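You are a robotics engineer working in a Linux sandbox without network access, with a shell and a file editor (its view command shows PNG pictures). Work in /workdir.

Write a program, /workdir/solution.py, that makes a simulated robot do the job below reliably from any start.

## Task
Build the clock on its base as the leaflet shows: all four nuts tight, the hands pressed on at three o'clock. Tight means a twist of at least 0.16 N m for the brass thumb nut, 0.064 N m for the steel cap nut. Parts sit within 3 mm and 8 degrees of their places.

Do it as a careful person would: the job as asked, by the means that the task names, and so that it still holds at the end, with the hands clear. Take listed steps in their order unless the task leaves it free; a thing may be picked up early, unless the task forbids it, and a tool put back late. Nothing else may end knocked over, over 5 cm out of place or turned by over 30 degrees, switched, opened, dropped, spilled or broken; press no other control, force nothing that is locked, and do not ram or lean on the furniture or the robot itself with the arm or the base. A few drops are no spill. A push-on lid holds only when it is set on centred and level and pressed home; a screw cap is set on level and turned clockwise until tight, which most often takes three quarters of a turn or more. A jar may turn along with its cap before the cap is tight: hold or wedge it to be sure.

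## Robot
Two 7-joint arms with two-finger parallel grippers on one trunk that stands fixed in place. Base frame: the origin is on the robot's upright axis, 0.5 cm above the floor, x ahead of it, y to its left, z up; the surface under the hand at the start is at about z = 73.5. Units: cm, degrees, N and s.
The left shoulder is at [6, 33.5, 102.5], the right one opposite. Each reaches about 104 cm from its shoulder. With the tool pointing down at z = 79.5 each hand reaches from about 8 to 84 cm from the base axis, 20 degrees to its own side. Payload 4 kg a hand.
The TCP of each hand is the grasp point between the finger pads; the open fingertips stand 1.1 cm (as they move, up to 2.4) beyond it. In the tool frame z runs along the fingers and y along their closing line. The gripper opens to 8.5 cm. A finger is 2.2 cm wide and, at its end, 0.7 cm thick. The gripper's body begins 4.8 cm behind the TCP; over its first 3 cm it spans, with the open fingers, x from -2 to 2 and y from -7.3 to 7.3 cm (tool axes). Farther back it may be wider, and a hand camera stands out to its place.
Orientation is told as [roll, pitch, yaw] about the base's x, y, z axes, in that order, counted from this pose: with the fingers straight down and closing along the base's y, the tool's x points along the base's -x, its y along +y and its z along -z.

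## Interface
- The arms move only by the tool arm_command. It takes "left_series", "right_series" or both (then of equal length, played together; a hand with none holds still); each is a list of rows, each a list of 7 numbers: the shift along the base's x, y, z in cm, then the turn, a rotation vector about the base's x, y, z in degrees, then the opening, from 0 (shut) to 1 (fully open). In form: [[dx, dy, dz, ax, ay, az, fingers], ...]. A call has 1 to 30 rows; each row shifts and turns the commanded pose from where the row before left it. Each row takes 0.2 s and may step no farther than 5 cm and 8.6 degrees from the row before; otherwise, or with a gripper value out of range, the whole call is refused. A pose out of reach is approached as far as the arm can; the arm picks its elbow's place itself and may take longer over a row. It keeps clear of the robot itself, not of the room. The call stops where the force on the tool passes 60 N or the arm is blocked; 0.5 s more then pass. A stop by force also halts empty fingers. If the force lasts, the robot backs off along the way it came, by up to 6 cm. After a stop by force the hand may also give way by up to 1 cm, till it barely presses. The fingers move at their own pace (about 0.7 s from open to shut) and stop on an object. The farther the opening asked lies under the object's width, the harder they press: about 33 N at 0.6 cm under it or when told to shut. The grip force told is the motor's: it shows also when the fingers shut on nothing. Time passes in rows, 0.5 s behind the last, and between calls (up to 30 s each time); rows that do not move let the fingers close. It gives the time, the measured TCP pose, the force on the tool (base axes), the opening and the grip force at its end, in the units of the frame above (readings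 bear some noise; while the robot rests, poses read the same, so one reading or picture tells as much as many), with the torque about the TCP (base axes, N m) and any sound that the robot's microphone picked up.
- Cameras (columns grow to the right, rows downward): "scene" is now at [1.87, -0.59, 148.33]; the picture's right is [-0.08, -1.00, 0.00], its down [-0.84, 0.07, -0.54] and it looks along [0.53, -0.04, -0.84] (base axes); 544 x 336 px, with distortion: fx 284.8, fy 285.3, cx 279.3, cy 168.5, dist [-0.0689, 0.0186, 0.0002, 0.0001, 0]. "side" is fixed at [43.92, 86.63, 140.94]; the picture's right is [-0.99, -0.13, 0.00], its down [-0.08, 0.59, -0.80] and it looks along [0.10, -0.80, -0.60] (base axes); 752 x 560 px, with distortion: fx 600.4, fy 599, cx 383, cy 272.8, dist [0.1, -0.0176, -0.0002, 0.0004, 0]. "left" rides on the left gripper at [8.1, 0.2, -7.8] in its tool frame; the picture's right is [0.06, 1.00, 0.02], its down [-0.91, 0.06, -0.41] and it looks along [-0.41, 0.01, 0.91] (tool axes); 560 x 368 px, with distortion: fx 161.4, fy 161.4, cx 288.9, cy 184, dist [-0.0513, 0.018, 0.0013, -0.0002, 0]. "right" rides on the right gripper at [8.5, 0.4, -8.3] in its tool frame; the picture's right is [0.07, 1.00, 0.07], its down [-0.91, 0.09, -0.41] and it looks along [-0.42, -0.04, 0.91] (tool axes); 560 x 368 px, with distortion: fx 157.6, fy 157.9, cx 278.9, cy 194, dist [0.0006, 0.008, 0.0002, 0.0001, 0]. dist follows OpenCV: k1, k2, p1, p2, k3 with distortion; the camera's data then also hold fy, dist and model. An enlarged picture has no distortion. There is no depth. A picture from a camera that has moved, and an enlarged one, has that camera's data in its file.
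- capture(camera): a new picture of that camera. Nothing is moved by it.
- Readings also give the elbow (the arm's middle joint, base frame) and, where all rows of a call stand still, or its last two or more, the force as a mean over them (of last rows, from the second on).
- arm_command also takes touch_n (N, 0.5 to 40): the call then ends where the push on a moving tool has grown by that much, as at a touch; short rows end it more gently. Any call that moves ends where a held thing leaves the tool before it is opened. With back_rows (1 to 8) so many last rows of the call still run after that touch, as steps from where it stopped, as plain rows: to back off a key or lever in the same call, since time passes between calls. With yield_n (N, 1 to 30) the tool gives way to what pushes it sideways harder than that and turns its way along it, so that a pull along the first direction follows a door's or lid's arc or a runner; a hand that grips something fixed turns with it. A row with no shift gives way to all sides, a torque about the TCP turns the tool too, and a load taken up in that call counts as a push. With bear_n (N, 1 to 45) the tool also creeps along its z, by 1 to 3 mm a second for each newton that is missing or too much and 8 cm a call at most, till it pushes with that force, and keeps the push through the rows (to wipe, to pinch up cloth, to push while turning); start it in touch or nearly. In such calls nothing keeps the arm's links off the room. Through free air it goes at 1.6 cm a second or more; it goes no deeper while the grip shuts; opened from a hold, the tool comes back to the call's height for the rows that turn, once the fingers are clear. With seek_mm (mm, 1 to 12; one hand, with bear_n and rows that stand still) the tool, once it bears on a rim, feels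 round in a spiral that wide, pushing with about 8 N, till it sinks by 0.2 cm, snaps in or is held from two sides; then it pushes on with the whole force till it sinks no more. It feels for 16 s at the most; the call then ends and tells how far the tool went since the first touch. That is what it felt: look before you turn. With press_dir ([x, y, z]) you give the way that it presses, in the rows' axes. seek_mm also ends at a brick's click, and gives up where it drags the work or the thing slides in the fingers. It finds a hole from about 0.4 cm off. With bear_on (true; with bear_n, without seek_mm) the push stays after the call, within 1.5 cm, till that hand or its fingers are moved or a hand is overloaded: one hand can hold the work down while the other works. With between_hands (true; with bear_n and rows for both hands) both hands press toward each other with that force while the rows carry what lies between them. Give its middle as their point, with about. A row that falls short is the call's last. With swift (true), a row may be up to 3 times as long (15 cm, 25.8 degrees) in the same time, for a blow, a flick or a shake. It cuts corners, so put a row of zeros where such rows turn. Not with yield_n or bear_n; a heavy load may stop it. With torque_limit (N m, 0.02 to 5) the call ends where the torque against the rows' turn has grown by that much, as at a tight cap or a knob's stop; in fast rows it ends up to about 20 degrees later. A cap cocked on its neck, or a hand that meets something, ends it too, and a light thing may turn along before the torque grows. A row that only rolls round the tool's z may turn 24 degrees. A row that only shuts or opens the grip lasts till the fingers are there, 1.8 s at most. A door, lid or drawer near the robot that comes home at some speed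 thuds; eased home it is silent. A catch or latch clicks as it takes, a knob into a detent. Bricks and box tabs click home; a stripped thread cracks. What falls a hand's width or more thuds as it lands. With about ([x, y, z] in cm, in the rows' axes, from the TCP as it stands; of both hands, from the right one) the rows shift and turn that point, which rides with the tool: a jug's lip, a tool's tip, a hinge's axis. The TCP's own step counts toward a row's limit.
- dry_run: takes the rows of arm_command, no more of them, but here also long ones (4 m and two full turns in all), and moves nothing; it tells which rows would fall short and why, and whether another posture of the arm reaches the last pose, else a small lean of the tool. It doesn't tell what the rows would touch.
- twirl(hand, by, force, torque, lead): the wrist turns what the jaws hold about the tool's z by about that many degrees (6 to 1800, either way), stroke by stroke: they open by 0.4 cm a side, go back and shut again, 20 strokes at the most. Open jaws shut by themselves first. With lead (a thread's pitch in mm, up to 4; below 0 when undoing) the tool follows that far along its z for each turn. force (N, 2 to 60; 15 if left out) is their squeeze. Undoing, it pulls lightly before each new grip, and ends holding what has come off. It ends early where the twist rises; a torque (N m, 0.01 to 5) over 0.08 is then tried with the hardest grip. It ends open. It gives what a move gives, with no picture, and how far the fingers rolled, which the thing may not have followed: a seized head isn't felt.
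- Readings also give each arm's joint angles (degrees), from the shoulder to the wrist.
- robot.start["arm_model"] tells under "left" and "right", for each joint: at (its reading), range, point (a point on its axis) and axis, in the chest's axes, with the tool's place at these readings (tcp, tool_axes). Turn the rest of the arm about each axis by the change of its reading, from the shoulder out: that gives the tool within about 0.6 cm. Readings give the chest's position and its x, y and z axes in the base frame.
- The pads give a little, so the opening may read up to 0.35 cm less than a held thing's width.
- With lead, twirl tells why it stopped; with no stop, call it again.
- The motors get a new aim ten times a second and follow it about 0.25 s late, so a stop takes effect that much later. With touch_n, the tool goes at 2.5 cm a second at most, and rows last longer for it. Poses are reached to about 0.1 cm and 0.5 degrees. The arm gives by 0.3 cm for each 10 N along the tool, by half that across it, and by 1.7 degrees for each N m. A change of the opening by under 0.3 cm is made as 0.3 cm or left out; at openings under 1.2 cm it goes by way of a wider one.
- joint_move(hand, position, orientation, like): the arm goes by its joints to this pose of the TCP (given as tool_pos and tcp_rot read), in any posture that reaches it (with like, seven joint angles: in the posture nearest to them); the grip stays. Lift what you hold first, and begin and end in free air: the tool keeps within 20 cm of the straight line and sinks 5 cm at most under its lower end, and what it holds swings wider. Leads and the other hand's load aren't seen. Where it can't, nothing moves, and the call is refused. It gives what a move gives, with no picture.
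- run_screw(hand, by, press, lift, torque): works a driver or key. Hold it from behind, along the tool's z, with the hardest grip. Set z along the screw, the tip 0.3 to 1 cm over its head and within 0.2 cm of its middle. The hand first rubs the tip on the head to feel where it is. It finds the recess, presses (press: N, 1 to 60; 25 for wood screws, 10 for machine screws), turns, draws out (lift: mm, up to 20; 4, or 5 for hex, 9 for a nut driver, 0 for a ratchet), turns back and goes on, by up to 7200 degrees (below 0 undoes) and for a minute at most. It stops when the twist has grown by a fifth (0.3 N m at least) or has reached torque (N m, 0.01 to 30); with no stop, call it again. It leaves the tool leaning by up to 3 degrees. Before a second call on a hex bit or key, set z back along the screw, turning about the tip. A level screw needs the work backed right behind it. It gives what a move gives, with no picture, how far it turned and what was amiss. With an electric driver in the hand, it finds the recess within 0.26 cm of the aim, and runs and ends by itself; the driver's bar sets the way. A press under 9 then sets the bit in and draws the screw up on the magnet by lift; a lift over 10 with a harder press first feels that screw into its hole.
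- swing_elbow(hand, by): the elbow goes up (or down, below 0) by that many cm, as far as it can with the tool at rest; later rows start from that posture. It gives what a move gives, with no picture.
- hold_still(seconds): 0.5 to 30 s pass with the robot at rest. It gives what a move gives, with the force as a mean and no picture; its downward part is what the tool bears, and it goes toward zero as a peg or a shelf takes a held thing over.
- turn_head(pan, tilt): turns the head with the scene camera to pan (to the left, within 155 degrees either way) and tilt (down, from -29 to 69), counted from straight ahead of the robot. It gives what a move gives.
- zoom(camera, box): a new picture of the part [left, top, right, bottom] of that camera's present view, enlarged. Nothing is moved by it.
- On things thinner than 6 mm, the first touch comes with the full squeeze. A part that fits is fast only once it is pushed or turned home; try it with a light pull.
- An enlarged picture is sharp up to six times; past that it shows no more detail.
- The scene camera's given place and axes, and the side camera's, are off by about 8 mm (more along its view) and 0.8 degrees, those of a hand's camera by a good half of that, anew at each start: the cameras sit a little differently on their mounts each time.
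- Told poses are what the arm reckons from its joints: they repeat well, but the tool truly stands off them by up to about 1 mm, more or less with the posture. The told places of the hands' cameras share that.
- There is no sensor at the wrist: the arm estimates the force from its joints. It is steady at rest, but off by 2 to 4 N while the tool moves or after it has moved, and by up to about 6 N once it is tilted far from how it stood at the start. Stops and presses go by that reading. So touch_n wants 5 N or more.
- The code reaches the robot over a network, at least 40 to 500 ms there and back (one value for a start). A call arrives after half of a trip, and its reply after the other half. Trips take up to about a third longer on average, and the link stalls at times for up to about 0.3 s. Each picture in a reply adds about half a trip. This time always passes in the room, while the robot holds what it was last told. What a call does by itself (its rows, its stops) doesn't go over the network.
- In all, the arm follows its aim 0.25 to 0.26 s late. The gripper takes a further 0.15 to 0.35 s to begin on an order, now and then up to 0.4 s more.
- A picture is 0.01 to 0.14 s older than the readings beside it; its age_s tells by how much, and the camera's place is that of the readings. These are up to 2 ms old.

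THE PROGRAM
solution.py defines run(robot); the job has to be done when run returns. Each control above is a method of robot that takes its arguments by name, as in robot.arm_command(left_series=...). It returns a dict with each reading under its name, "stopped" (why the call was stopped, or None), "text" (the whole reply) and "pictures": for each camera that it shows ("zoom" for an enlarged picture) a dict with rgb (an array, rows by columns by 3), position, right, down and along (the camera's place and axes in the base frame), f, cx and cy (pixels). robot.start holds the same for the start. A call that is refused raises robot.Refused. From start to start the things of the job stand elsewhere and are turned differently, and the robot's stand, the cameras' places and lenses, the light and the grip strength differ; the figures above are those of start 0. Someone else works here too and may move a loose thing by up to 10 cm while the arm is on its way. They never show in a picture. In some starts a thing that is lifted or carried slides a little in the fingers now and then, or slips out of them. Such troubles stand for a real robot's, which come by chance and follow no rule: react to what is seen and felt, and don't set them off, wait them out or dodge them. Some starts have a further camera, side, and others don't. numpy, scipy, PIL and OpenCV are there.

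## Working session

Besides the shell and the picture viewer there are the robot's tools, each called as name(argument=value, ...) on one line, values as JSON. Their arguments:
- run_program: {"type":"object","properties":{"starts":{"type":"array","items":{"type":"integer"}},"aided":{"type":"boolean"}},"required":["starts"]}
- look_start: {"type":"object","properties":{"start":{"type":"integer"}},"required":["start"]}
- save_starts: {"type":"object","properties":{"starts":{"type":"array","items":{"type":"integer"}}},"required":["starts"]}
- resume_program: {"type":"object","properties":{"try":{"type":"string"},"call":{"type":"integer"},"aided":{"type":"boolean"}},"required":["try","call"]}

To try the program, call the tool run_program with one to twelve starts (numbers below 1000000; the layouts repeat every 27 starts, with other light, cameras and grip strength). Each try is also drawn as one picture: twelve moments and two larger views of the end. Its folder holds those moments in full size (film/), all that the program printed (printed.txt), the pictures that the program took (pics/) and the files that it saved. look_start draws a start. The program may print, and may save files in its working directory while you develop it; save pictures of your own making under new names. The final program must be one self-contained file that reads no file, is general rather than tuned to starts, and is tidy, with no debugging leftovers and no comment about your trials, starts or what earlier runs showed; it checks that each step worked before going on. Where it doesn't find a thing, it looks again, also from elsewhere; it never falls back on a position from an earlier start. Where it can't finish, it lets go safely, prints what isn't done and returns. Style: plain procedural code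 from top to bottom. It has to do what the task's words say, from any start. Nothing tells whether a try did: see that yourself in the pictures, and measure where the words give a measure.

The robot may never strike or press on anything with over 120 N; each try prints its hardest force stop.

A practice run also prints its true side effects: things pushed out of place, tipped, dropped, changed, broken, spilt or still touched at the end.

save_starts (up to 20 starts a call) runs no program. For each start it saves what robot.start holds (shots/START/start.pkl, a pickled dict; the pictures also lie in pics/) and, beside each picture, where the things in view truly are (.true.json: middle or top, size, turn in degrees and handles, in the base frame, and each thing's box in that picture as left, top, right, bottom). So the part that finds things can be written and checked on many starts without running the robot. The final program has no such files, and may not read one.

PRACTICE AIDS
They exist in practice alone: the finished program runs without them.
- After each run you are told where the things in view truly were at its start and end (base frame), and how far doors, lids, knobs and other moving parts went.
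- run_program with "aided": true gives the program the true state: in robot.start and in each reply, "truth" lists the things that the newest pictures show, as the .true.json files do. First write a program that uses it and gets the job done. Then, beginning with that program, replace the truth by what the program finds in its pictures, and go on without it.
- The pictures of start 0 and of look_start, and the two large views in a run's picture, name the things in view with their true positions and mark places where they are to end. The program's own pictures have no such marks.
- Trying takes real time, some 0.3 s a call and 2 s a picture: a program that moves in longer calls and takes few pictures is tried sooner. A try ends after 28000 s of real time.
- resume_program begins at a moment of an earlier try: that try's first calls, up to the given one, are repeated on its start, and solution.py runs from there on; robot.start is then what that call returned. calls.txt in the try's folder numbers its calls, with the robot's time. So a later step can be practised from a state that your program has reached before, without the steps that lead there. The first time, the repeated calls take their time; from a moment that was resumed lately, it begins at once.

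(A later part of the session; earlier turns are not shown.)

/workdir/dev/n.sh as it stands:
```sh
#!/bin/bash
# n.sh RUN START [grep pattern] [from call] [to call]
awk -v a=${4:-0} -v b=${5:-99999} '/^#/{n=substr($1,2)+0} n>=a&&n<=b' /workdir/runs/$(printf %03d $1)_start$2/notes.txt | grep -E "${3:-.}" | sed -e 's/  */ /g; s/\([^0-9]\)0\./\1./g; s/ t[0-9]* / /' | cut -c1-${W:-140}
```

run_program(starts=[218,268,212,204,270,271,272,273,274,275,276,277], aided=true)

```text
start 218: the program ran to its end; ended at 2310 s after 1307 calls; force stops 0; side effects: none; picture: runs/032_start218/film.png
truly, at the start (base frame, cm): clock base middle [73.5, -14.8, 80.7], turned -86.0 degrees; spring barrel middle [59.7, 24.1, 75.4], turned 56.0 degrees; centre wheel middle [78.8, 10.2, 77.4], turned 23.0 degrees; copper third wheel middle [90.0, 22.4, 75.7], turned -35.0 degrees; steel escape wheel middle [77.8, 21.6, 76.6], turned 6.0 degrees; black anchor middle [60.5, -27.3, 75.1], turned -47.0 degrees; brass bridge middle [54.4, -11.5, 75.8], turned 71.0 degrees; clock bell middle [57.7, 8.8, 75.4], turned 88.0 degrees; small hour wheel middle [69.5, 10.3, 75.2], turned -32.0 degrees; dial ring middle [76.4, -40.3, 75.1], turned -95.0 degrees; brass thumb nut middle [60.8, -41.6, 74.9], turned -59.0 degrees; brass thumb nut middle [67.3, 39.2, 74.9], turned 104.0 degrees; brass thumb nut middle [52.4, -30.8, 74.9], turned 47.0 degrees; short hour hand middle [58.0, -52.9, 74.8], turned 17.0 degrees; long minute hand middle [77.0, -51.6, 74.8], turned -85.0 degrees; steel cap nut middle [53.6, -34.5, 75.1], turned 127.0 degrees
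truly, at the end (base frame, cm): clock base middle [73.5, -14.8, 80.7], turned -86.0 degrees; spring barrel middle [73.1, -10.4, 77.7], turned -71.0 degrees; centre wheel middle [73.4, -14.8, 78.7], turned -30.0 degrees; copper third wheel middle [73.7, -18.5, 80.0], turned -6.0 degrees; steel escape wheel middle [74.0, -21.7, 80.5], turned 18.0 degrees; black anchor middle [74.1, -24.2, 81.0], turned -85.0 degrees; brass bridge middle [73.5, -14.8, 82.2], turned 94.0 degrees; clock bell middle [77.7, -4.0, 79.9], turned 32.0 degrees; small hour wheel middle [73.5, -14.9, 83.3], turned -62.0 degrees; dial ring middle [73.5, -14.8, 82.9], turned -86.0 degrees; brass thumb nut middle [74.3, -26.6, 83.0], turned -55.0 degrees; brass thumb nut middle [77.7, -4.0, 81.5], turned 104.0 degrees; brass thumb nut middle [72.6, -3.0, 83.0], turned -8.0 degrees; short hour hand middle [73.5, -16.9, 84.5], turned -89.0 degrees; long minute hand middle [76.7, -14.6, 85.5], turned -87.0 degrees; steel cap nut middle [73.5, -14.8, 86.6], turned 101.0 degrees
The clock is built.

start 268: the program ran to its end; ended at 1693 s after 1096 calls; force stops 0; side effects: none; picture: runs/032_start268/film.png
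truly, at the start (base frame, cm): clock base middle [45.6, 46.9, 79.7], turned -49.0 degrees; spring barrel middle [22.7, 50.7, 74.4], turned -71.0 degrees; centre wheel middle [9.8, 79.6, 75.4], turned -63.0 degrees; copper third wheel middle [25.8, 91.0, 74.7], turned 78.0 degrees; steel escape wheel middle [33.6, 74.4, 75.6], turned -136.0 degrees; black anchor middle [53.5, 8.2, 74.2], turned -143.0 degrees; brass bridge middle [36.9, 35.8, 74.9], turned 139.0 degrees; clock bell middle [10.4, 70.1, 74.5], turned -172.0 degrees; small hour wheel middle [15.5, 60.0, 74.2], turned 46.0 degrees; dial ring middle [68.2, 25.4, 74.2], turned -21.0 degrees; brass thumb nut middle [39.1, 21.5, 74.0], turned -167.0 degrees; brass thumb nut middle [51.6, 24.8, 74.0], turned -42.0 degrees; brass thumb nut middle [18.4, 71.1, 74.0], turned -95.0 degrees; short hour hand middle [82.4, 30.7, 73.9], turned -154.0 degrees; long minute hand middle [70.3, 6.6, 73.9], turned -91.0 degrees; steel cap nut middle [44.9, 16.0, 74.1], turned -161.0 degrees
truly, at the end (base frame, cm): clock base middle [45.6, 46.9, 79.7], turned -49.0 degrees; spring barrel middle [42.7, 50.3, 76.8], turned -119.0 degrees; centre wheel middle [45.6, 46.9, 77.8], turned -117.0 degrees; copper third wheel middle [47.9, 44.1, 79.1], turned -20.0 degrees; steel escape wheel middle [50.1, 41.7, 79.6], turned 147.0 degrees; black anchor middle [51.7, 39.7, 80.0], turned -45.0 degrees; brass bridge middle [45.5, 46.9, 81.3], turned 131.0 degrees; clock bell middle [42.4, 58.1, 79.0], turned 147.0 degrees; small hour wheel middle [45.5, 46.9, 82.3], turned -166.0 degrees; dial ring middle [45.6, 46.9, 82.0], turned -49.0 degrees; brass thumb nut middle [37.9, 55.8, 82.1], turned 178.0 degrees; brass thumb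 nut middle [53.3, 37.9, 82.1], turned -16.0 degrees; brass thumb nut middle [42.5, 58.1, 80.6], turned -132.0 degrees; short hour hand middle [46.9, 45.3, 83.6], turned -50.0 degrees; long minute hand middle [48.0, 49.0, 84.5], turned -48.0 degrees; steel cap nut middle [45.6, 46.9, 85.7], turned -145.0 degrees
The clock is built.

start 212: the program ran to its end; ended at 1905 s after 1176 calls; force stops 0; side effects: none; picture: runs/032_start212/film.png
truly, at the start (base frame, cm): clock base middle [65.5, 20.4, 79.4], turned -81.0 degrees; spring barrel middle [51.4, 46.2, 74.1], turned 50.0 degrees; centre wheel middle [40.5, 51.8, 75.1], turned 102.0 degrees; copper third wheel middle [60.1, 55.7, 75.4], turned 56.0 degrees; steel escape wheel middle [71.4, 58.2, 74.3], turned -25.0 degrees; black anchor middle [58.0, -6.6, 73.9], turned -175.0 degrees; brass bridge middle [45.5, 25.5, 74.6], turned -72.0 degrees; clock bell middle [48.0, 69.7, 74.2], turned -104.0 degrees; small hour wheel middle [41.0, 45.4, 73.9], turned 99.0 degrees; dial ring middle [77.8, -3.5, 73.9], turned -159.0 degrees; brass thumb nut middle [50.5, 5.8, 73.7], turned 11.0 degrees; brass thumb nut middle [55.7, 3.8, 73.7], turned -14.0 degrees; brass thumb nut middle [57.2, -12.1, 73.7], turned -81.0 degrees; short hour hand middle [59.3, -19.1, 73.6], turned -7.0 degrees; long minute hand middle [73.1, -26.6, 73.6], turned -87.0 degrees; steel cap nut middle [75.2, 31.3, 73.8], turned 43.0 degrees
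truly, at the end (base frame, cm): clock base middle [63.4, 19.0, 79.4], turned -90.0 degrees; spring barrel middle [63.4, 23.4, 76.5], turned -11.0 degrees; centre wheel middle [63.3, 19.0, 77.5], turned 65.0 degrees; copper third wheel middle [63.4, 15.4, 78.8], turned -35.0 degrees; steel escape wheel middle [63.3, 12.1, 79.3], turned -101.0 degrees; black anchor middle [63.3, 9.6, 79.8], turned -87.0 degrees; brass bridge middle [63.4, 19.0, 81.0], turned -90.0 degrees; clock bell middle [68.4, 29.4, 78.7], turned -145.0 degrees; small hour wheel middle [63.4, 18.9, 82.0], turned 78.0 degrees; dial ring middle [63.4, 19.0, 81.7], turned -90.0 degrees; brass thumb nut middle [63.3, 7.2, 81.8], turned 0.0 degrees; brass thumb nut middle [63.5, 30.8, 81.8], turned 96.0 degrees; brass thumb nut middle [68.5, 29.5, 80.3], turned -31.0 degrees; short hour hand middle [63.4, 16.9, 83.3], turned -90.0 degrees; long minute hand middle [66.6, 19.0, 84.2], turned -90.0 degrees; steel cap nut middle [63.4, 19.0, 85.4], turned 62.0 degrees
The clock is built.

start 204: the program ran to its end; ended at 1911 s after 1087 calls; force stops 0; side effects: none; picture: runs/032_start204/film.png
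truly, at the start (base frame, cm): clock base middle [51.9, -0.4, 80.1], turned -176.0 degrees; spring barrel middle [37.6, 16.0, 74.9], turned -108.0 degrees; centre wheel middle [56.9, 20.4, 76.9], turned 49.0 degrees; copper third wheel middle [43.8, 33.0, 75.2], turned 76.0 degrees; steel escape wheel middle [34.2, 40.1, 75.1], turned 161.0 degrees; black anchor middle [28.9, 17.0, 74.6], turned 48.0 degrees; brass bridge middle [33.0, -6.9, 75.3], turned 98.0 degrees; clock bell middle [48.3, 44.4, 74.9], turned 21.0 degrees; small hour wheel middle [51.3, -19.7, 74.7], turned 0.0 degrees; dial ring middle [73.3, -38.3, 74.6], turned 96.0 degrees; brass thumb nut middle [46.1, -26.0, 74.4], turned -64.0 degrees; brass thumb nut middle [50.1, -35.9, 74.4], turned 98.0 degrees; brass thumb nut middle [35.2, 33.0, 74.4], turned 148.0 degrees; short hour hand middle [50.0, -49.2, 74.3], turned 136.0 degrees; long minute hand middle [60.3, -50.7, 74.3], turned 116.0 degrees; steel cap nut middle [38.0, -32.1, 74.6], turned -111.0 degrees
truly, at the end (base frame, cm): clock base middle [51.8, -0.4, 80.1], turned -176.0 degrees; spring barrel middle [56.3, -0.1, 77.2], turned -123.0 degrees; centre wheel middle [51.8, -0.4, 78.2], turned 39.0 degrees; copper third wheel middle [48.2, -0.7, 79.5], turned 55.0 degrees; steel escape wheel middle [45.0, -0.9, 80.0], turned 120.0 degrees; black anchor middle [42.4, -1.1, 80.5], turned -173.0 degrees; brass bridge middle [51.8, -0.5, 81.7], turned -176.0 degrees; clock bell middle [62.6, -4.7, 79.4], turned -64.0 degrees; small hour wheel middle [51.8, -0.5, 82.8], turned 12.0 degrees; dial ring middle [51.8, -0.4, 82.4], turned -176.0 degrees; brass thumb nut middle [40.1, -1.3, 82.5], turned -39.0 degrees; brass thumb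 nut middle [63.6, 0.4, 82.5], turned 116.0 degrees; brass thumb nut middle [62.7, -4.6, 81.0], turned 79.0 degrees; short hour hand middle [49.7, -0.6, 84.0], turned -175.0 degrees; long minute hand middle [52.0, -3.7, 85.0], turned -178.0 degrees; steel cap nut middle [51.8, -0.4, 86.1], turned -87.0 degrees
The clock is built.

start 270: the program ran to its end; ended at 1974 s after 1087 calls; force stops 0; side effects: none; picture: runs/032_start270/film.png
truly, at the start (base frame, cm): clock base middle [52.3, -4.9, 80.9], turned 92.0 degrees; spring barrel middle [47.5, 21.1, 75.6], turned -146.0 degrees; centre wheel middle [62.6, 44.2, 76.6], turned 162.0 degrees; copper third wheel middle [74.1, 34.2, 75.9], turned 156.0 degrees; steel escape wheel middle [40.1, 20.3, 75.8], turned 160.0 degrees; black anchor middle [35.0, 13.1, 75.4], turned 121.0 degrees; brass bridge middle [37.7, -13.6, 76.1], turned 102.0 degrees; clock bell middle [44.5, 42.0, 75.7], turned -99.0 degrees; small hour wheel middle [28.2, -22.8, 75.4], turned -80.0 degrees; dial ring middle [61.9, -35.7, 75.4], turned -105.0 degrees; brass thumb nut middle [44.5, -23.4, 75.2], turned -113.0 degrees; brass thumb nut middle [51.8, -28.8, 75.2], turned -22.0 degrees; brass thumb nut middle [43.0, -38.5, 75.2], turned -46.0 degrees; short hour hand middle [66.0, -51.1, 75.1], turned -35.0 degrees; long minute hand middle [33.9, -40.2, 75.1], turned 64.0 degrees; steel cap nut middle [42.8, 29.6, 75.3], turned 51.0 degrees
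truly, at the end (base frame, cm): clock base middle [52.3, -4.9, 80.9], turned 92.0 degrees; spring barrel middle [52.4, -9.3, 78.0], turned -165.0 degrees; centre wheel middle [52.3, -4.8, 79.0], turned 103.0 degrees; copper third wheel middle [52.2, -1.2, 80.3], turned 88.0 degrees; steel escape wheel middle [52.1, 2.0, 80.8], turned 168.0 degrees; black anchor middle [52.1, 4.6, 81.2], turned 95.0 degrees; brass bridge middle [52.3, -4.9, 82.5], turned 91.0 degrees; clock bell middle [47.5, -15.5, 80.2], turned -156.0 degrees; small hour wheel middle [52.3, -4.9, 83.5], turned -84.0 degrees; dial ring middle [52.3, -4.9, 83.2], turned 92.0 degrees; brass thumb nut middle [47.6, -15.5, 81.8], turned 165.0 degrees; brass thumb nut middle [52.0, 6.9, 83.3], turned 0.0 degrees; brass thumb nut middle [52.6, -16.7, 83.3], turned -24.0 degrees; short hour hand middle [52.2, -2.7, 84.8], turned 92.0 degrees; long minute hand middle [49.1, -4.9, 85.7], turned 91.0 degrees; steel cap nut middle [52.3, -4.9, 86.9], turned 13.0 degrees
The clock is built.

start 271: the program ran to its end; ended at 1925 s after 1207 calls; force stops 0; side effects: none; picture: runs/032_start271/film.png
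truly, at the start (base frame, cm): clock base middle [67.3, 13.9, 80.1], turned -73.0 degrees; spring barrel middle [46.7, 35.1, 74.8], turned -20.0 degrees; centre wheel middle [62.4, 53.8, 76.8], turned -122.0 degrees; copper third wheel middle [45.1, 13.5, 75.1], turned 112.0 degrees; steel escape wheel middle [54.5, 51.0, 75.0], turned 1.0 degrees; black anchor middle [84.6, 20.7, 74.6], turned 101.0 degrees; brass bridge middle [52.0, 9.2, 75.3], turned -73.0 degrees; clock bell middle [57.8, -21.6, 74.9], turned 19.0 degrees; small hour wheel middle [46.3, 2.0, 74.6], turned 26.0 degrees; dial ring middle [75.9, -18.3, 74.6], turned -68.0 degrees; brass thumb nut middle [75.6, 50.6, 74.4], turned -56.0 degrees; brass thumb nut middle [51.0, -20.5, 74.4], turned -109.0 degrees; brass thumb nut middle [62.2, -28.9, 74.4], turned -129.0 degrees; short hour hand middle [55.9, -28.3, 74.3], turned 113.0 degrees; long minute hand middle [89.6, -27.6, 74.3], turned -114.0 degrees; steel cap nut middle [45.6, 42.8, 74.5], turned -105.0 degrees
truly, at the end (base frame, cm): clock base middle [67.4, 13.9, 80.1], turned -73.0 degrees; spring barrel middle [66.1, 18.2, 77.2], turned -42.0 degrees; centre wheel middle [67.4, 13.9, 78.2], turned 170.0 degrees; copper third wheel middle [68.4, 10.4, 79.5], turned 92.0 degrees; steel escape wheel middle [69.4, 7.3, 80.0], turned -55.0 degrees; black anchor middle [70.1, 4.9, 80.4], turned -69.0 degrees; brass bridge middle [67.3, 13.9, 81.7], turned -73.0 degrees; clock bell middle [69.0, 25.4, 79.4], turned 66.0 degrees; small hour wheel middle [67.4, 13.9, 82.7], turned -65.0 degrees; dial ring middle [67.4, 13.9, 82.4], turned -73.0 degrees; brass thumb nut middle [63.9, 25.2, 82.5], turned -89.0 degrees; brass thumb nut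 middle [70.8, 2.6, 82.5], turned -101.0 degrees; brass thumb nut middle [69.1, 25.4, 81.0], turned -147.0 degrees; short hour hand middle [67.9, 11.9, 84.0], turned -74.0 degrees; long minute hand middle [70.4, 14.9, 84.9], turned -72.0 degrees; steel cap nut middle [67.4, 13.9, 86.1], turned -127.0 degrees
The clock is built.

start 272: the program ran to its end; ended at 2009 s after 1171 calls; force stops 0; side effects: none; picture: runs/032_start272/film.png
truly, at the start (base frame, cm): clock base middle [73.5, -14.8, 80.0], turned -86.0 degrees; spring barrel middle [59.7, 24.1, 74.7], turned 56.0 degrees; centre wheel middle [78.8, 10.2, 76.7], turned 23.0 degrees; copper third wheel middle [90.0, 22.4, 75.0], turned -35.0 degrees; steel escape wheel middle [77.8, 21.6, 75.9], turned 6.0 degrees; black anchor middle [60.5, -27.3, 74.4], turned -47.0 degrees; brass bridge middle [54.4, -11.5, 75.1], turned 71.0 degrees; clock bell middle [57.7, 8.8, 74.7], turned 88.0 degrees; small hour wheel middle [69.5, 10.3, 74.5], turned -32.0 degrees; dial ring middle [76.4, -40.3, 74.4], turned -95.0 degrees; brass thumb nut middle [60.8, -41.6, 74.2], turned -59.0 degrees; brass thumb nut middle [67.3, 39.2, 74.2], turned 104.0 degrees; brass thumb nut middle [52.4, -30.8, 74.2], turned 47.0 degrees; short hour hand middle [58.0, -52.9, 74.1], turned 17.0 degrees; long minute hand middle [77.0, -51.6, 74.1], turned -85.0 degrees; steel cap nut middle [53.6, -34.5, 74.4], turned 127.0 degrees
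truly, at the end (base frame, cm): clock base middle [73.5, -14.8, 80.0], turned -86.0 degrees; spring barrel middle [73.1, -10.4, 77.0], turned -70.0 degrees; centre wheel middle [73.5, -14.8, 78.1], turned 15.0 degrees; copper third wheel middle [73.7, -18.5, 79.4], turned -7.0 degrees; steel escape wheel middle [74.0, -21.7, 79.9], turned -35.0 degrees; black anchor middle [74.1, -24.2, 80.3], turned -82.0 degrees; brass bridge middle [73.5, -14.8, 81.5], turned 94.0 degrees; clock bell middle [77.7, -3.9, 79.2], turned 81.0 degrees; small hour wheel middle [73.5, -14.8, 82.6], turned -62.0 degrees; dial ring middle [73.5, -14.8, 82.2], turned -86.0 degrees; brass thumb nut middle [74.3, -26.6, 82.3], turned -58.0 degrees; brass thumb nut middle [77.7, -4.0, 80.8], turned 99.0 degrees; brass thumb nut middle [72.6, -3.0, 82.3], turned 126.0 degrees; short hour hand middle [73.6, -16.9, 83.9], turned -87.0 degrees; long minute hand middle [76.7, -14.6, 84.8], turned -87.0 degrees; steel cap nut middle [73.5, -14.8, 85.9], turned 151.0 degrees
The clock is built.

start 273: the program ran to its end; ended at 2342 s after 1247 calls; force stops 0; side effects: none; picture: runs/032_start273/film.png
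truly, at the start (base frame, cm): clock base middle [73.8, -4.5, 80.7], turned -103.0 degrees; spring barrel middle [59.2, 15.2, 75.4], turned 145.0 degrees; centre wheel middle [73.4, 42.3, 76.4], turned 51.0 degrees; copper third wheel middle [73.6, 26.2, 76.7], turned 46.0 degrees; steel escape wheel middle [83.1, 33.9, 75.6], turned 44.0 degrees; black anchor middle [48.7, -34.0, 75.1], turned -52.0 degrees; brass bridge middle [55.4, -3.8, 75.8], turned 94.0 degrees; clock bell middle [55.1, 27.5, 75.4], turned 154.0 degrees; small hour wheel middle [46.0, -28.7, 75.2], turned 153.0 degrees; dial ring middle [67.4, -34.5, 75.1], turned -91.0 degrees; brass thumb nut middle [54.6, 41.5, 74.9], turned 23.0 degrees; brass thumb nut middle [54.3, -28.7, 74.9], turned -72.0 degrees; brass thumb nut middle [50.0, -15.5, 74.9], turned -67.0 degrees; short hour hand middle [51.6, -42.0, 74.8], turned -31.0 degrees; long minute hand middle [65.2, -55.4, 74.8], turned -95.0 degrees; steel cap nut middle [48.1, 1.3, 75.1], turned -166.0 degrees
truly, at the end (base frame, cm): clock base middle [73.8, -4.5, 80.7], turned -103.0 degrees; spring barrel middle [74.7, -0.2, 77.7], turned 63.0 degrees; centre wheel middle [73.7, -4.5, 78.8], turned -45.0 degrees; copper third wheel middle [73.0, -8.1, 80.1], turned 91.0 degrees; steel escape wheel middle [72.2, -11.2, 80.6], turned 32.0 degrees; black anchor middle [71.7, -13.7, 81.0], turned -99.0 degrees; brass bridge middle [73.8, -4.5, 82.2], turned 77.0 degrees; clock bell middle [81.0, 4.7, 79.9], turned -165.0 degrees; small hour wheel middle [73.8, -4.5, 83.3], turned 97.0 degrees; dial ring middle [73.8, -4.5, 83.0], turned -103.0 degrees; brass thumb nut middle [76.3, 7.0, 83.0], turned 14.0 degrees; brass thumb nut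 middle [80.9, 4.7, 81.5], turned -14.0 degrees; brass thumb nut middle [71.2, -16.0, 83.0], turned -82.0 degrees; short hour hand middle [73.3, -6.6, 84.6], turned -103.0 degrees; long minute hand middle [76.9, -5.1, 85.5], turned -101.0 degrees; steel cap nut middle [73.8, -4.5, 86.7], turned -159.0 degrees
The clock is built.

start 274: the program ran to its end; ended at 1831 s after 910 calls; force stops 0; side effects: none; picture: runs/032_start274/film.png
truly, at the start (base frame, cm): clock base middle [65.3, 19.1, 81.1], turned -78.0 degrees; spring barrel middle [54.4, 41.9, 75.8], turned -163.0 degrees; centre wheel middle [75.1, 54.2, 76.8], turned 98.0 degrees; copper third wheel middle [45.4, 45.3, 76.1], turned -114.0 degrees; steel escape wheel middle [76.8, 38.9, 76.0], turned 171.0 degrees; black anchor middle [57.6, -0.2, 75.6], turned 77.0 degrees; brass bridge middle [52.0, 19.7, 76.3], turned -83.0 degrees; clock bell middle [51.1, -7.6, 75.9], turned -153.0 degrees; small hour wheel middle [44.1, 22.4, 75.6], turned 128.0 degrees; dial ring middle [77.2, -6.0, 75.6], turned 17.0 degrees; brass thumb nut middle [47.6, 8.1, 75.4], turned -19.0 degrees; brass thumb nut middle [39.8, 53.4, 75.4], turned -71.0 degrees; brass thumb nut middle [56.9, -6.6, 75.4], turned 138.0 degrees; short hour hand middle [57.1, -13.8, 75.3], turned -4.0 degrees; long minute hand middle [62.9, -22.6, 75.3], turned -25.0 degrees; steel cap nut middle [55.1, 58.9, 75.5], turned -47.0 degrees
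truly, at the end (base frame, cm): clock base middle [65.3, 19.2, 81.1], turned -78.0 degrees; spring barrel middle [64.4, 23.5, 78.2], turned 159.0 degrees; centre wheel middle [65.3, 19.2, 79.2], turned 50.0 degrees; copper third wheel middle [66.1, 15.6, 80.5], turned 167.0 degrees; steel escape wheel middle [66.7, 12.4, 81.0], turned 121.0 degrees; black anchor middle [67.2, 9.9, 81.4], turned -74.0 degrees; brass bridge middle [65.2, 19.2, 82.7], turned -78.0 degrees; clock bell middle [68.0, 30.5, 80.4], turned -98.0 degrees; small hour wheel middle [65.3, 19.1, 83.7], turned 169.0 degrees; dial ring middle [65.3, 19.2, 83.4], turned -78.0 degrees; brass thumb nut middle [67.7, 7.6, 83.5], turned -17.0 degrees; brass thumb nut middle [68.0, 30.5, 82.0], turned -107.0 degrees; brass thumb nut middle [62.9, 30.7, 83.5], turned 171.0 degrees; short hour hand middle [65.7, 17.1, 85.0], turned -78.0 degrees; long minute hand middle [68.4, 20.1, 85.9], turned -73.0 degrees; steel cap nut middle [55.1, 58.9, 75.5], turned -47.0 degrees
The clock is not finished: the minute hand is not pressed home; still to be fitted: minute hand, cap nut.

start 275: the program ran to its end; ended at 2563 s after 1272 calls; force stops 0; side effects: none; picture: runs/032_start275/film.png
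truly, at the start (base frame, cm): clock base middle [78.2, -9.7, 79.7], turned -112.0 degrees; spring barrel middle [61.7, 20.0, 74.4], turned -16.0 degrees; centre wheel middle [87.8, 18.7, 75.4], turned 13.0 degrees; copper third wheel middle [66.3, 31.5, 74.7], turned 170.0 degrees; steel escape wheel middle [58.1, 28.5, 74.6], turned -75.0 degrees; black anchor middle [54.0, -37.7, 74.1], turned 95.0 degrees; brass bridge middle [53.7, -8.9, 74.8], turned 81.0 degrees; clock bell middle [71.3, 19.1, 74.4], turned 69.0 degrees; small hour wheel middle [75.1, 36.6, 74.2], turned 176.0 degrees; dial ring middle [73.4, -36.2, 74.1], turned -85.0 degrees; brass thumb nut middle [55.2, -26.7, 73.9], turned -35.0 degrees; brass thumb nut middle [49.8, -28.1, 73.9], turned 106.0 degrees; brass thumb nut middle [60.5, -46.6, 73.9], turned -30.0 degrees; short hour hand middle [61.6, -38.2, 73.8], turned 84.0 degrees; long minute hand middle [46.1, -49.0, 73.8], turned 67.0 degrees; steel cap nut middle [55.1, 7.9, 74.1], turned -86.0 degrees
truly, at the end (base frame, cm): clock base middle [78.1, -9.6, 79.7], turned -111.0 degrees; spring barrel middle [79.7, -5.5, 76.7], turned 12.0 degrees; centre wheel middle [78.1, -9.6, 77.8], turned 1.0 degrees; copper third wheel middle [76.8, -13.0, 79.1], turned -146.0 degrees; steel escape wheel middle [75.6, -16.0, 79.6], turned -78.0 degrees; black anchor middle [74.6, -18.3, 80.0], turned -110.0 degrees; brass bridge middle [78.1, -9.5, 81.2], turned 69.0 degrees; clock bell middle [86.6, -1.7, 78.9], turned 97.0 degrees; small hour wheel middle [78.1, -9.6, 82.3], turned 115.0 degrees; dial ring middle [78.1, -9.6, 81.9], turned -111.0 degrees; brass thumb nut middle [73.8, -20.6, 82.0], turned -48.0 degrees; brass thumb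 nut middle [82.4, 1.4, 82.0], turned 160.0 degrees; brass thumb nut middle [86.6, -1.6, 80.5], turned 58.0 degrees; short hour hand middle [77.3, -11.6, 83.6], turned -112.0 degrees; long minute hand middle [81.1, -10.8, 84.5], turned -111.0 degrees; steel cap nut middle [78.1, -9.6, 85.6], turned -106.0 degrees
The clock is built.

start 276: the program ran to its end; ended at 1774 s after 1098 calls; force stops 0; side effects: none; picture: runs/032_start276/film.png
truly, at the start (base frame, cm): clock base middle [65.7, 13.3, 80.7], turned -68.0 degrees; spring barrel middle [50.4, 35.9, 75.4], turned -55.0 degrees; centre wheel middle [61.9, 41.8, 77.4], turned -180.0 degrees; copper third wheel middle [61.0, 34.7, 76.7], turned -150.0 degrees; steel escape wheel middle [68.6, 53.8, 75.6], turned -92.0 degrees; black anchor middle [56.3, 61.8, 75.1], turned -40.0 degrees; brass bridge middle [46.9, 9.6, 75.8], turned 96.0 degrees; clock bell middle [43.0, 51.3, 75.4], turned -114.0 degrees; small hour wheel middle [55.4, -18.1, 75.2], turned 61.0 degrees; dial ring middle [79.9, -13.1, 75.1], turned -86.0 degrees; brass thumb nut middle [63.0, -8.7, 74.9], turned 24.0 degrees; brass thumb nut middle [63.0, -17.6, 74.9], turned -65.0 degrees; brass thumb nut middle [37.5, 41.5, 74.9], turned 66.0 degrees; short hour hand middle [61.6, -31.9, 74.8], turned 31.0 degrees; long minute hand middle [78.9, -27.6, 74.8], turned -154.0 degrees; steel cap nut middle [49.2, -15.2, 75.1], turned -98.0 degrees
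truly, at the end (base frame, cm): clock base middle [65.6, 13.4, 80.7], turned -68.0 degrees; spring barrel middle [64.0, 17.5, 77.7], turned -73.0 degrees; centre wheel middle [65.6, 13.3, 78.7], turned 124.0 degrees; copper third wheel middle [67.1, 10.0, 80.0], turned 148.0 degrees; steel escape wheel middle [68.3, 7.0, 80.5], turned -141.0 degrees; black anchor middle [69.2, 4.6, 81.0], turned -63.0 degrees; brass bridge middle [65.7, 13.5, 82.2], turned 112.0 degrees; clock bell middle [66.2, 25.0, 79.9], turned -129.0 degrees; small hour wheel middle [65.6, 13.4, 83.3], turned 73.0 degrees; dial ring middle [65.6, 13.4, 82.9], turned -68.0 degrees; brass thumb nut middle [70.1, 2.4, 83.0], turned 7.0 degrees; brass thumb nut middle [66.3, 25.0, 81.5], turned -48.0 degrees; brass thumb nut middle [61.2, 24.3, 83.0], turned 52.0 degrees; short hour hand middle [66.5, 11.4, 84.5], turned -67.0 degrees; long minute hand middle [68.6, 14.6, 85.5], turned -68.0 degrees; steel cap nut middle [65.6, 13.4, 86.6], turned -138.0 degrees
The clock is built.

start 277: the program ran to its end; ended at 2019 s after 1244 calls; force stops 0; side effects: none; picture: runs/032_start277/film.png
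truly, at the start (base frame, cm): clock base middle [73.3, 15.1, 80.7], turned -64.0 degrees; spring barrel middle [41.9, 54.9, 75.4], turned 177.0 degrees; centre wheel middle [64.8, 55.7, 77.4], turned 175.0 degrees; copper third wheel middle [75.5, 50.6, 75.7], turned -149.0 degrees; steel escape wheel middle [56.1, 53.2, 75.6], turned 14.0 degrees; black anchor middle [65.4, -22.0, 75.1], turned 116.0 degrees; brass bridge middle [57.4, 9.7, 75.8], turned 108.0 degrees; clock bell middle [51.0, 28.4, 75.4], turned 169.0 degrees; small hour wheel middle [67.5, -14.8, 75.2], turned 30.0 degrees; dial ring middle [83.8, -12.6, 75.1], turned -39.0 degrees; brass thumb nut middle [54.7, 35.7, 74.9], turned -83.0 degrees; brass thumb nut middle [47.2, 44.3, 74.9], turned -57.0 degrees; brass thumb nut middle [66.2, -2.3, 74.9], turned -167.0 degrees; short hour hand middle [64.4, -29.2, 74.8], turned -64.0 degrees; long minute hand middle [90.2, -31.5, 74.8], turned 11.0 degrees; steel cap nut middle [67.3, -7.3, 75.1], turned 125.0 degrees
truly, at the end (base frame, cm): clock base middle [73.2, 15.1, 80.7], turned -64.0 degrees; spring barrel middle [71.3, 19.1, 77.7], turned 129.0 degrees; centre wheel middle [73.3, 15.1, 78.7], turned 143.0 degrees; copper third wheel middle [74.9, 11.9, 80.0], turned 137.0 degrees; steel escape wheel middle [76.3, 8.9, 80.5], turned -31.0 degrees; black anchor middle [77.4, 6.6, 81.0], turned -60.0 degrees; brass bridge middle [73.2, 15.0, 82.2], turned 116.0 degrees; clock bell middle [73.1, 26.7, 79.9], turned 175.0 degrees; small hour wheel middle [73.3, 15.1, 83.3], turned 0.0 degrees; dial ring middle [73.2, 15.1, 82.9], turned -64.0 degrees; brass thumb nut middle [68.0, 25.7, 83.0], turned -99.0 degrees; brass thumb nut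 middle [73.1, 26.7, 81.5], turned -88.0 degrees; brass thumb nut middle [78.4, 4.5, 83.0], turned 177.0 degrees; short hour hand middle [74.2, 13.2, 84.5], turned -64.0 degrees; long minute hand middle [76.1, 16.5, 85.5], turned -64.0 degrees; steel cap nut middle [73.2, 15.1, 86.6], turned 132.0 degrees
The clock is built.
```

```bash
cd /workdir; W=170 dev/n.sh 32 274 . 850 | tail -32; echo; W=150 dev/n.sh 32 212 "locate|==|LOST|follow|DRAW" | cut -c1-120; cat dev/odd.py
```

```text
#854 spot minute hand .77 off [-.09 .01 -.07] .3 tilt 0
#858 inspect minute hand .66 off [-.08 -. .07] .3 tilt 0 lean .0
#861 take minute hand [-.01 .01 -.02] 1.41 False
#863 in hand minute hand .59 [ .06 -.05 .02] lean .22 off [-.11 .02 .11] -.5 tilt 0 1.41
#870 locate 7 [.01 .02 .02] [-.03 -.07 .03] off [-.06 -.03 .03] tilt 0
#871 in hand minute hand .6 [-.02 .01 .01] lean .14 off [. .07 .15] -.3 tilt 0 1.41
#874 in hand minute hand .6 [-.04 -.01 .01] lean .22 off [-.11 .05 .11] .1 tilt 0 1.41
#878 settle 4 .04 -.0
#879 gate 0 -.59 [-.4, -.8, .4]
#880 lowered .31 0 [-2.0, -1.3, 2.3] 1.41
#886 seated minute hand 2 .66 [-.02 -.05 .18] 4.5 true off [-.08 -.05 .58] -4.1 tilt 6
#891 settle 3 .02 -.0
#893 press 12 [.05 .04 .04] .67 [.2, -2.4, 5.9]
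#894 >> ['heard: snap']
#894 press 22 [ .04 .02 -.1 ] heard: snap .67 [-6.4, -7.7, 21.0]
#901 seated minute hand 2 .65 [ .02 -.02 .02] 4.85 true off [-.1 . -.02] -5.1 tilt 0
#909 seated minute hand 5 .55 [ .04 .03 -.08] 4.85 true off [-.1 . -.02] -5.1 tilt 0
#910 calls 910 real 2251 cpu 117

#121 == barrel barrel direct left .91 [20. -. .] [-31.44 -. ] 5.45 6.85
#142 locate 8 [.02 .03 .04] [-.03 -. . ] off [.01 .06 .05] tilt 0
#157 == centre wheel centre direct left 1.24 [30. -. .] [ 8.61 -. ] 1.25 2.65
#176 locate 9 [.02 .03 .05] [ .01 -. . ] off [.02 .06 .05] tilt 0
#192 == third wheel third direct left .06 [20. -. .] [-61.37 -. ] 1.25 2.65
#212 locate 11 [.01 .01 .02] [ .03 .01 -.01] off [.06 .07 .04] tilt 0
#225 == escape wheel escape direct left .85 [20. 12. -.] [-51.41 12. ] 1.25 2.65
#244 locate 8 [.01 .02 .04] [ . -.02 .01] off [.06 .05 .05] tilt 0
#257 == anchor anchor direct left 1.49 [-16.5 -. . ] [76.13 -. ] 1.25 2.65
#276 locate 11 [.02 .03 .04] [-.01 -. .04] off [.05 .05 .09] tilt 0
#289 == bell bell direct left .07 [40. -. .] [ 8.62 -. ] 4.8 6.2
#311 locate 8 [.01 .01 .02] [-.04 . -.03] off [.01 .05 .06] tilt 0
#326 == bridge centre direct left 2.24 [-72. . .] [-81.38 -. ] 2.2 3.6
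#355 locate 13 [.02 .02 .18] [ .04 .01 -.01] off [.05 .06 .05] tilt 0
#369 == thumb nut three direct left .69 [-30. -. .] [-21.39 -. ] 2.2 3.6
#391 locate 9 [.01 .01 .03] [ .02 .02 -. ] off [.07 .08 .04] tilt 0
#417 locate 9 [.01 .02 .03] [-.05 -.04 .01] off [.03 .04 .06] tilt 0
#490 == thumb nut nine direct left .79 [-120. -. .] [-1.41 -. ] 2.2 3.6
#513 locate 11 [.03 .04 .05] [-.01 .02 .01] off [.01 .06 .07] tilt 0
#538 locate 10 [.02 .04 .06] [-.03 -.03 .03] off [-.01 .03 .1 ] tilt 0
#609 == thumb nut bell direct left .32 [-40. -. .] [-1.42 -. ] 2.2 3.6
#622 LOST thumb nut
#629 follow .72 [-.02 .03 .06]
#665 == thumb nut bell RELAY right 9.4 [-77.08 -58.56 3.96] [96.07 64. ] 2.2 3.6
#693 == thumb nut bell RELAY left 9.25 [-151.06 -60.22 -1.28] [93.12 58. ] 2.2 3.6
#707 LOST thumb nut
#712 follow .75 [-2.1 -1.38 -.08]
#736 == thumb nut bell direct left .17 [-39.99 -. . ] [-.42 -. ] 2.2 3.6
#758 locate 10 [.02 .02 .02] [ .01 -.02 -.02] off [-.08 .02 .08] tilt 0
#786 locate 8 [.02 .03 .05] [ .02 -.02 -.04] off [-.06 . .04] tilt 0
#874 == hour wheel centre direct left .4 [20. -. .] [-.49 -. ] 1.5 2.9
#895 locate 9 [.02 .04 .05] [-.02 . -.01] off [-.07 . .03] tilt 0
#907 == dial centre direct right 1.37 [21. 22. .] [89.47 22. ] 2.5 3.9
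#936 locate 8 [.02 .03 .03] [ .04 -.03 -. ] off [-.04 -.03 .03] tilt 0
#955 == hour hand centre direct left 1.21 [-30.5 12. . ] [-112.89 12. ] 1.45 2.85
#976 locate 4 [.01 .01 .01] [.04 .04 .02] off [. .01 .05] tilt 0
#1002 == minute hand centre direct right 1.86 [71.5 22. . ] [66.87 22. ] 1.45 2.85
#1022 locate 6 [.01 .01 .01] [-.03 -.04 -. ] off [-.03 -.03 .05] tilt 0
#1054 == cap nut centre direct left .65 [-30. -. .] [-10.34 -. ] 1.8 3.2
#1076 locate 7 [.01 .02 .03] [-.01 .05 -.01] off [-.04 .01 .04] tilt 0
#1104 locate 6 [.06 .4 .51] [ .04 .01 -.01] off [.01 .02 .03] tilt 0
# odd.py RUN : compact list of unusual events per start
import sys,glob,re
for f in sorted(glob.glob('/workdir/runs/%03d_*/notes.txt'%int(sys.argv[1]))):
    ev=[]; kind=''
    for l in open(f):
        m=re.match(r'#(\d+) t\d+ +(.*)',l)
        if not m:
            if 'Error' in l: ev.append(l.strip())
            continue
        n,s=m.groups(); w=s.split(); e=None
        if w[0]=='==':
            k=s[3:].split(' direct')[0].split(' RELAY')[0]
            if 'RELAY' in s: e='RELAY'
            elif k==kind: e='again'
            kind=k
        elif w[0]=='>>':
            if 'left the tool' in s: e='SLIP'
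            elif 'out of reach' in s: e='reach'
            elif 'thud' in s or 'crack' in s: e='THUD'
            elif 'first touch' in s: e='seek'
            elif 'force' in s or 'blocked' in s: e='FORCE'
        elif w[0] in('LOST','ROCK','PUSH','OUTDONE','REFUSED'): e=w[0]
        elif w[0]=='gate' and w[1]!='0': e='gate'+w[1]
        elif w[0]=='TIGHT' and 'False' in s: e=s
        elif w[0]=='examine': e='x'+re.search(r' (-?\d\.\d+)',s).group(1).lstrip('0')
        elif w[0]=='seated' and re.search(r' 5 0\.',s): e='look2'
        elif w[0]=='settle' and int(w[1])>6 and float(w[2])>.1: e='settle'+w[2]
        if e: ev.append((kind,n,e))
    out=''; last=None
    for x in ev:
        if isinstance(x,str): out+=' '+x; continue
        out+=(f' | {x[0]} #{x[1]}' if x[0]!=last else '')+' '+x[2]; last=x[0]
    print(f.split('start')[1].split('/')[0],out)
```

```bash
cd /workdir; python3 dev/odd.py 32 | cut -c1-260; for s in 268 271 276 277 273; do W=100 dev/n.sh 32 $s "seated anchor|ANCHOR|PUSH" | awk '{printf "%s | ", ($2=="ANCHOR")? $4" t"$(NF-2) : ($2=="PUSH"?"PUSH":$0)}'; echo; done
```

```text
204  | dial centre #798 LOST x.87 again
212  | thumb nut bell #621 SLIP LOST x.49 x.25 x.51 RELAY SLIP x.65 RELAY SLIP LOST x.58 again PUSH
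218  | thumb nut bell #665 LOST x.64 again | cap nut centre #1252 TIGHT False True PUSH
268  | barrel barrel #141 LOST x.5 again | thumb nut three #544 PUSH | cap nut centre #1006 seek gate1
270  | thumb nut nine #616 PUSH | minute hand centre #875 RELAY LOST x.48 x.76 again
271  | anchor anchor #261 RELAY x.61 again gate1 | thumb nut three #626 TIGHT False True
272  | third wheel third #194 LOST x.7 again
273  | centre wheel centre #156 LOST x.49 x.16 x.12 x.1 x.09 again | thumb nut nine #705 PUSH
274  | bridge centre #355 ROCK ROCK ROCK ROCK | minute hand centre #909 look2
275  | cap nut centre #1136 gate1 PUSH
276  | bell bell #302 SLIP LOST x.49 x.53 again | cap nut centre #1012 seek gate1
277  | anchor anchor #258 RELAY x.6 again settle0.14 seek gate1 | thumb nut bell #707 LOST x.75 again SLIP LOST x.72 again | hour hand centre #1011 PUSH | minute hand centre #1018 RELAY x.67 again look2 again
#357 seated anchor 2 .74 [.03 .01 .01] -.56 true off [ .07 -.08 .12] .5 tilt 1 | -5.08 t-.6 | PUSH | .22 t-.3 | 3.8 t.2 | 3.76 t.3 | 3.72 t.3 | 3.78 t.4 | 4.19 t-.3 | 
#334 seated anchor 2 .68 [-.06 -.01 .09] -2.33 true off [ . -.08 .09] 1.1 tilt 1 | -.89 t.2 | -1.01 t.1 | -1.08 t-.0 | -1.07 t.0 | .6 t-.3 | 3.63 t-.3 | 
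#290 seated anchor 2 .64 [-.01 .04 .02] .31 true off [-.02 -.02 .07] .1 tilt 1 | 3.66 t-.2 | 3.84 t-.0 | 3.82 t-.0 | 4.17 t-.4 | 4.23 t-.4 | 4.38 t-.5 | 
#340 seated anchor 2 .71 [ .04 -.01 .04] 2.52 true off [-.03 .03 -.07] -1.5 tilt 1 | 3.78 t.3 | 4.11 t.5 | 4.31 t-.4 | 4.55 t-.2 | PUSH | -.4 t-.1 | .46 t-.2 | 3.67 t.0 | 
#344 seated anchor 2 .72 [.02 . .01] 1.14 true off [ .03 -.07 .08] -.8 tilt 1 | -4.41 t-.2 | -4.88 t.2 | PUSH | .85 t-.0 | 3.04 t.2 | 3.44 t-.1 | 3.54 t-.0 | 3.66 t.1 | 
```

```bash
cd /workdir; W=150 dev/n.sh 32 212 . 615 712; for s in 218 271; do dev/n.sh 32 $s "stroke|twist|TIGHT" | awk '$2=="strokes"{printf "\n%s\n",$0} $2=="stroke"{d=$3; g=$NF} $2=="twist"{printf "%s:%s ",d,$3} $2=="TIGHT"{printf "%s g%s",$0,g}' | grep -B1 -A2 "False"; done
```

```text
#615 inspect thumb nut .79 off [-.02 -.01 .06] tilt 0 lean .0
#618 take thumb nut [ .07 -.08 -. ] 2.26 False
#620 in hand thumb nut .88 [ . -.06 . ] lean .14 off [.06 .08 .01] tilt 0 2.26
#621 >> ['stopped in row 6 (left hand): the held thing left the tool; the commanded pose is now the measured o']
#622 LOST thumb nut
#629 follow .72 [-.02 .03 .06]
#629 table .65 [86.2 34.05 73.2 ]
#647 survey dial .75 [77.59 -3.52 73.2 ] off [-.21 -.02 .1 ] -.0 tilt 0
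#647 survey hour wheel .67 [40.92 45.38 73.2 ] off [-.08 -.02 .1 ] tilt 0
#647 survey minute hand .84 [ 69.62 -26.81 73.2 ] off [-.28 -.04 .1 ] 1.0 tilt 0
#647 survey hour hand .85 [ 56.82 -18.72 73.2 ] off [-.37 .12 .1 ] -1.0 tilt 0
#647 survey cap nut .5 [75.32 31.31 73.2 ] off [.12 .01 .1 ] tilt 0
#653 examine thumb nut .49 lean .0 gap -.06 [58.3 -6.81 73.13] off [ .1 -.01 .03] tilt 0
#659 examine thumb nut .25 lean 109.86 gap -.32 [60.1 16.67 74.28] off [-7.2 7.87 -6.92] tilt 0
#665 examine thumb nut .51 lean 177.52 gap 8.02 [67.34 8.82 82.36] off [.04 .02 1.16] tilt 0
#665 == thumb nut bell RELAY right 9.4 [-77.08 -58.56 3.96] [96.07 64. ] 2.2 3.6
#670 spot thumb nut .55 off [-.01 -.05 1.16] tilt 0
#674 inspect thumb nut .4 off [-.02 -.04 1.16] tilt 0 lean 177.52
#677 take thumb nut [-.09 .01 -.08] 2.3 False
#680 >> ['stopped in row 5 (right hand): the held thing left the tool; the commanded pose is now the measured ']
#685 set down [96.07 64. -. ] [13.85 6.34 7.96] lean 173.75 .0
#693 examine thumb nut .65 lean 179.32 gap 8.03 [62.83 7.13 82.34] off [.03 .03 1.14] tilt 0
#693 == thumb nut bell RELAY left 9.25 [-151.06 -60.22 -1.28] [93.12 58. ] 2.2 3.6
#698 spot thumb nut .62 off [.04 .13 1.14] tilt 0
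#702 inspect thumb nut .64 off [.02 .01 1.21] tilt 0 lean 179.32
#705 take thumb nut [-.03 .04 .25] 2.18 False
#706 >> ['stopped in row 6 (left hand): the held thing left the tool; the commanded pose is now the measured o']
#707 LOST thumb nut
#712 follow .75 [-2.1 -1.38 -.08]
#712 table .62 [87.16 33.52 73.2 ]
#1089 strokes right 12.0 [-.4 . 2.9] 96.31 162.0
162:.04 162:-.01 162:-.02 162:.04 162:.02 162:.03 162:.01 162:-.08 162:.04 162:.08 162:.04 162:.0 162:.04 70:.09 45:-.35 38:-.09 30:.25 22:.09 15:-.07 8:.07 30:-.11 22:.07 8:.01 22:.09 22:.09 30:.05 22:.08 22:.03 30:.03 8:.12 8:.01 22:.04 8:.05 8:.02 22:.1 22:.01 22:.13 22:.09 #1252 TIGHT False True g22.7
#1252 strokes right 12.0 [-.4 . 2.9] 96.29 162.0
45:.01 38:-.13 30:.11 22:.09 15:.0 8:.06 30:.22 #1297 TIGHT True True g22.6
#454 strokes left 12.0 [-.39 . 2.83] 46.64 144.0
144:-.0 144:.02 144:.14 144:.08 144:-.07 144:.03 144:-.0 144:-.13 144:.1 144:.06 144:-.03 144:.19 144:-.02 144:.01 144:.0 45:-.0 38:-.03 30:.18 22:-.04 15:-.02 8:-.01 30:.13 30:.11 30:.03 30:.09 30:.12 30:.1 30:.06 30:.1 30:.06 30:.09 30:.08 30:.07 30:.08 30:.06 45:.06 45:.29 45:.16 45:-.12 #626 TIGHT False True g25.6
#626 strokes left 12.0 [-.39 . 2.83] 46.62 144.0
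73:-.03 45:.3 38:.15 30:-.08 22:.01 15:-.02 8:.16 45:.36 #672 TIGHT True True g25.6
```

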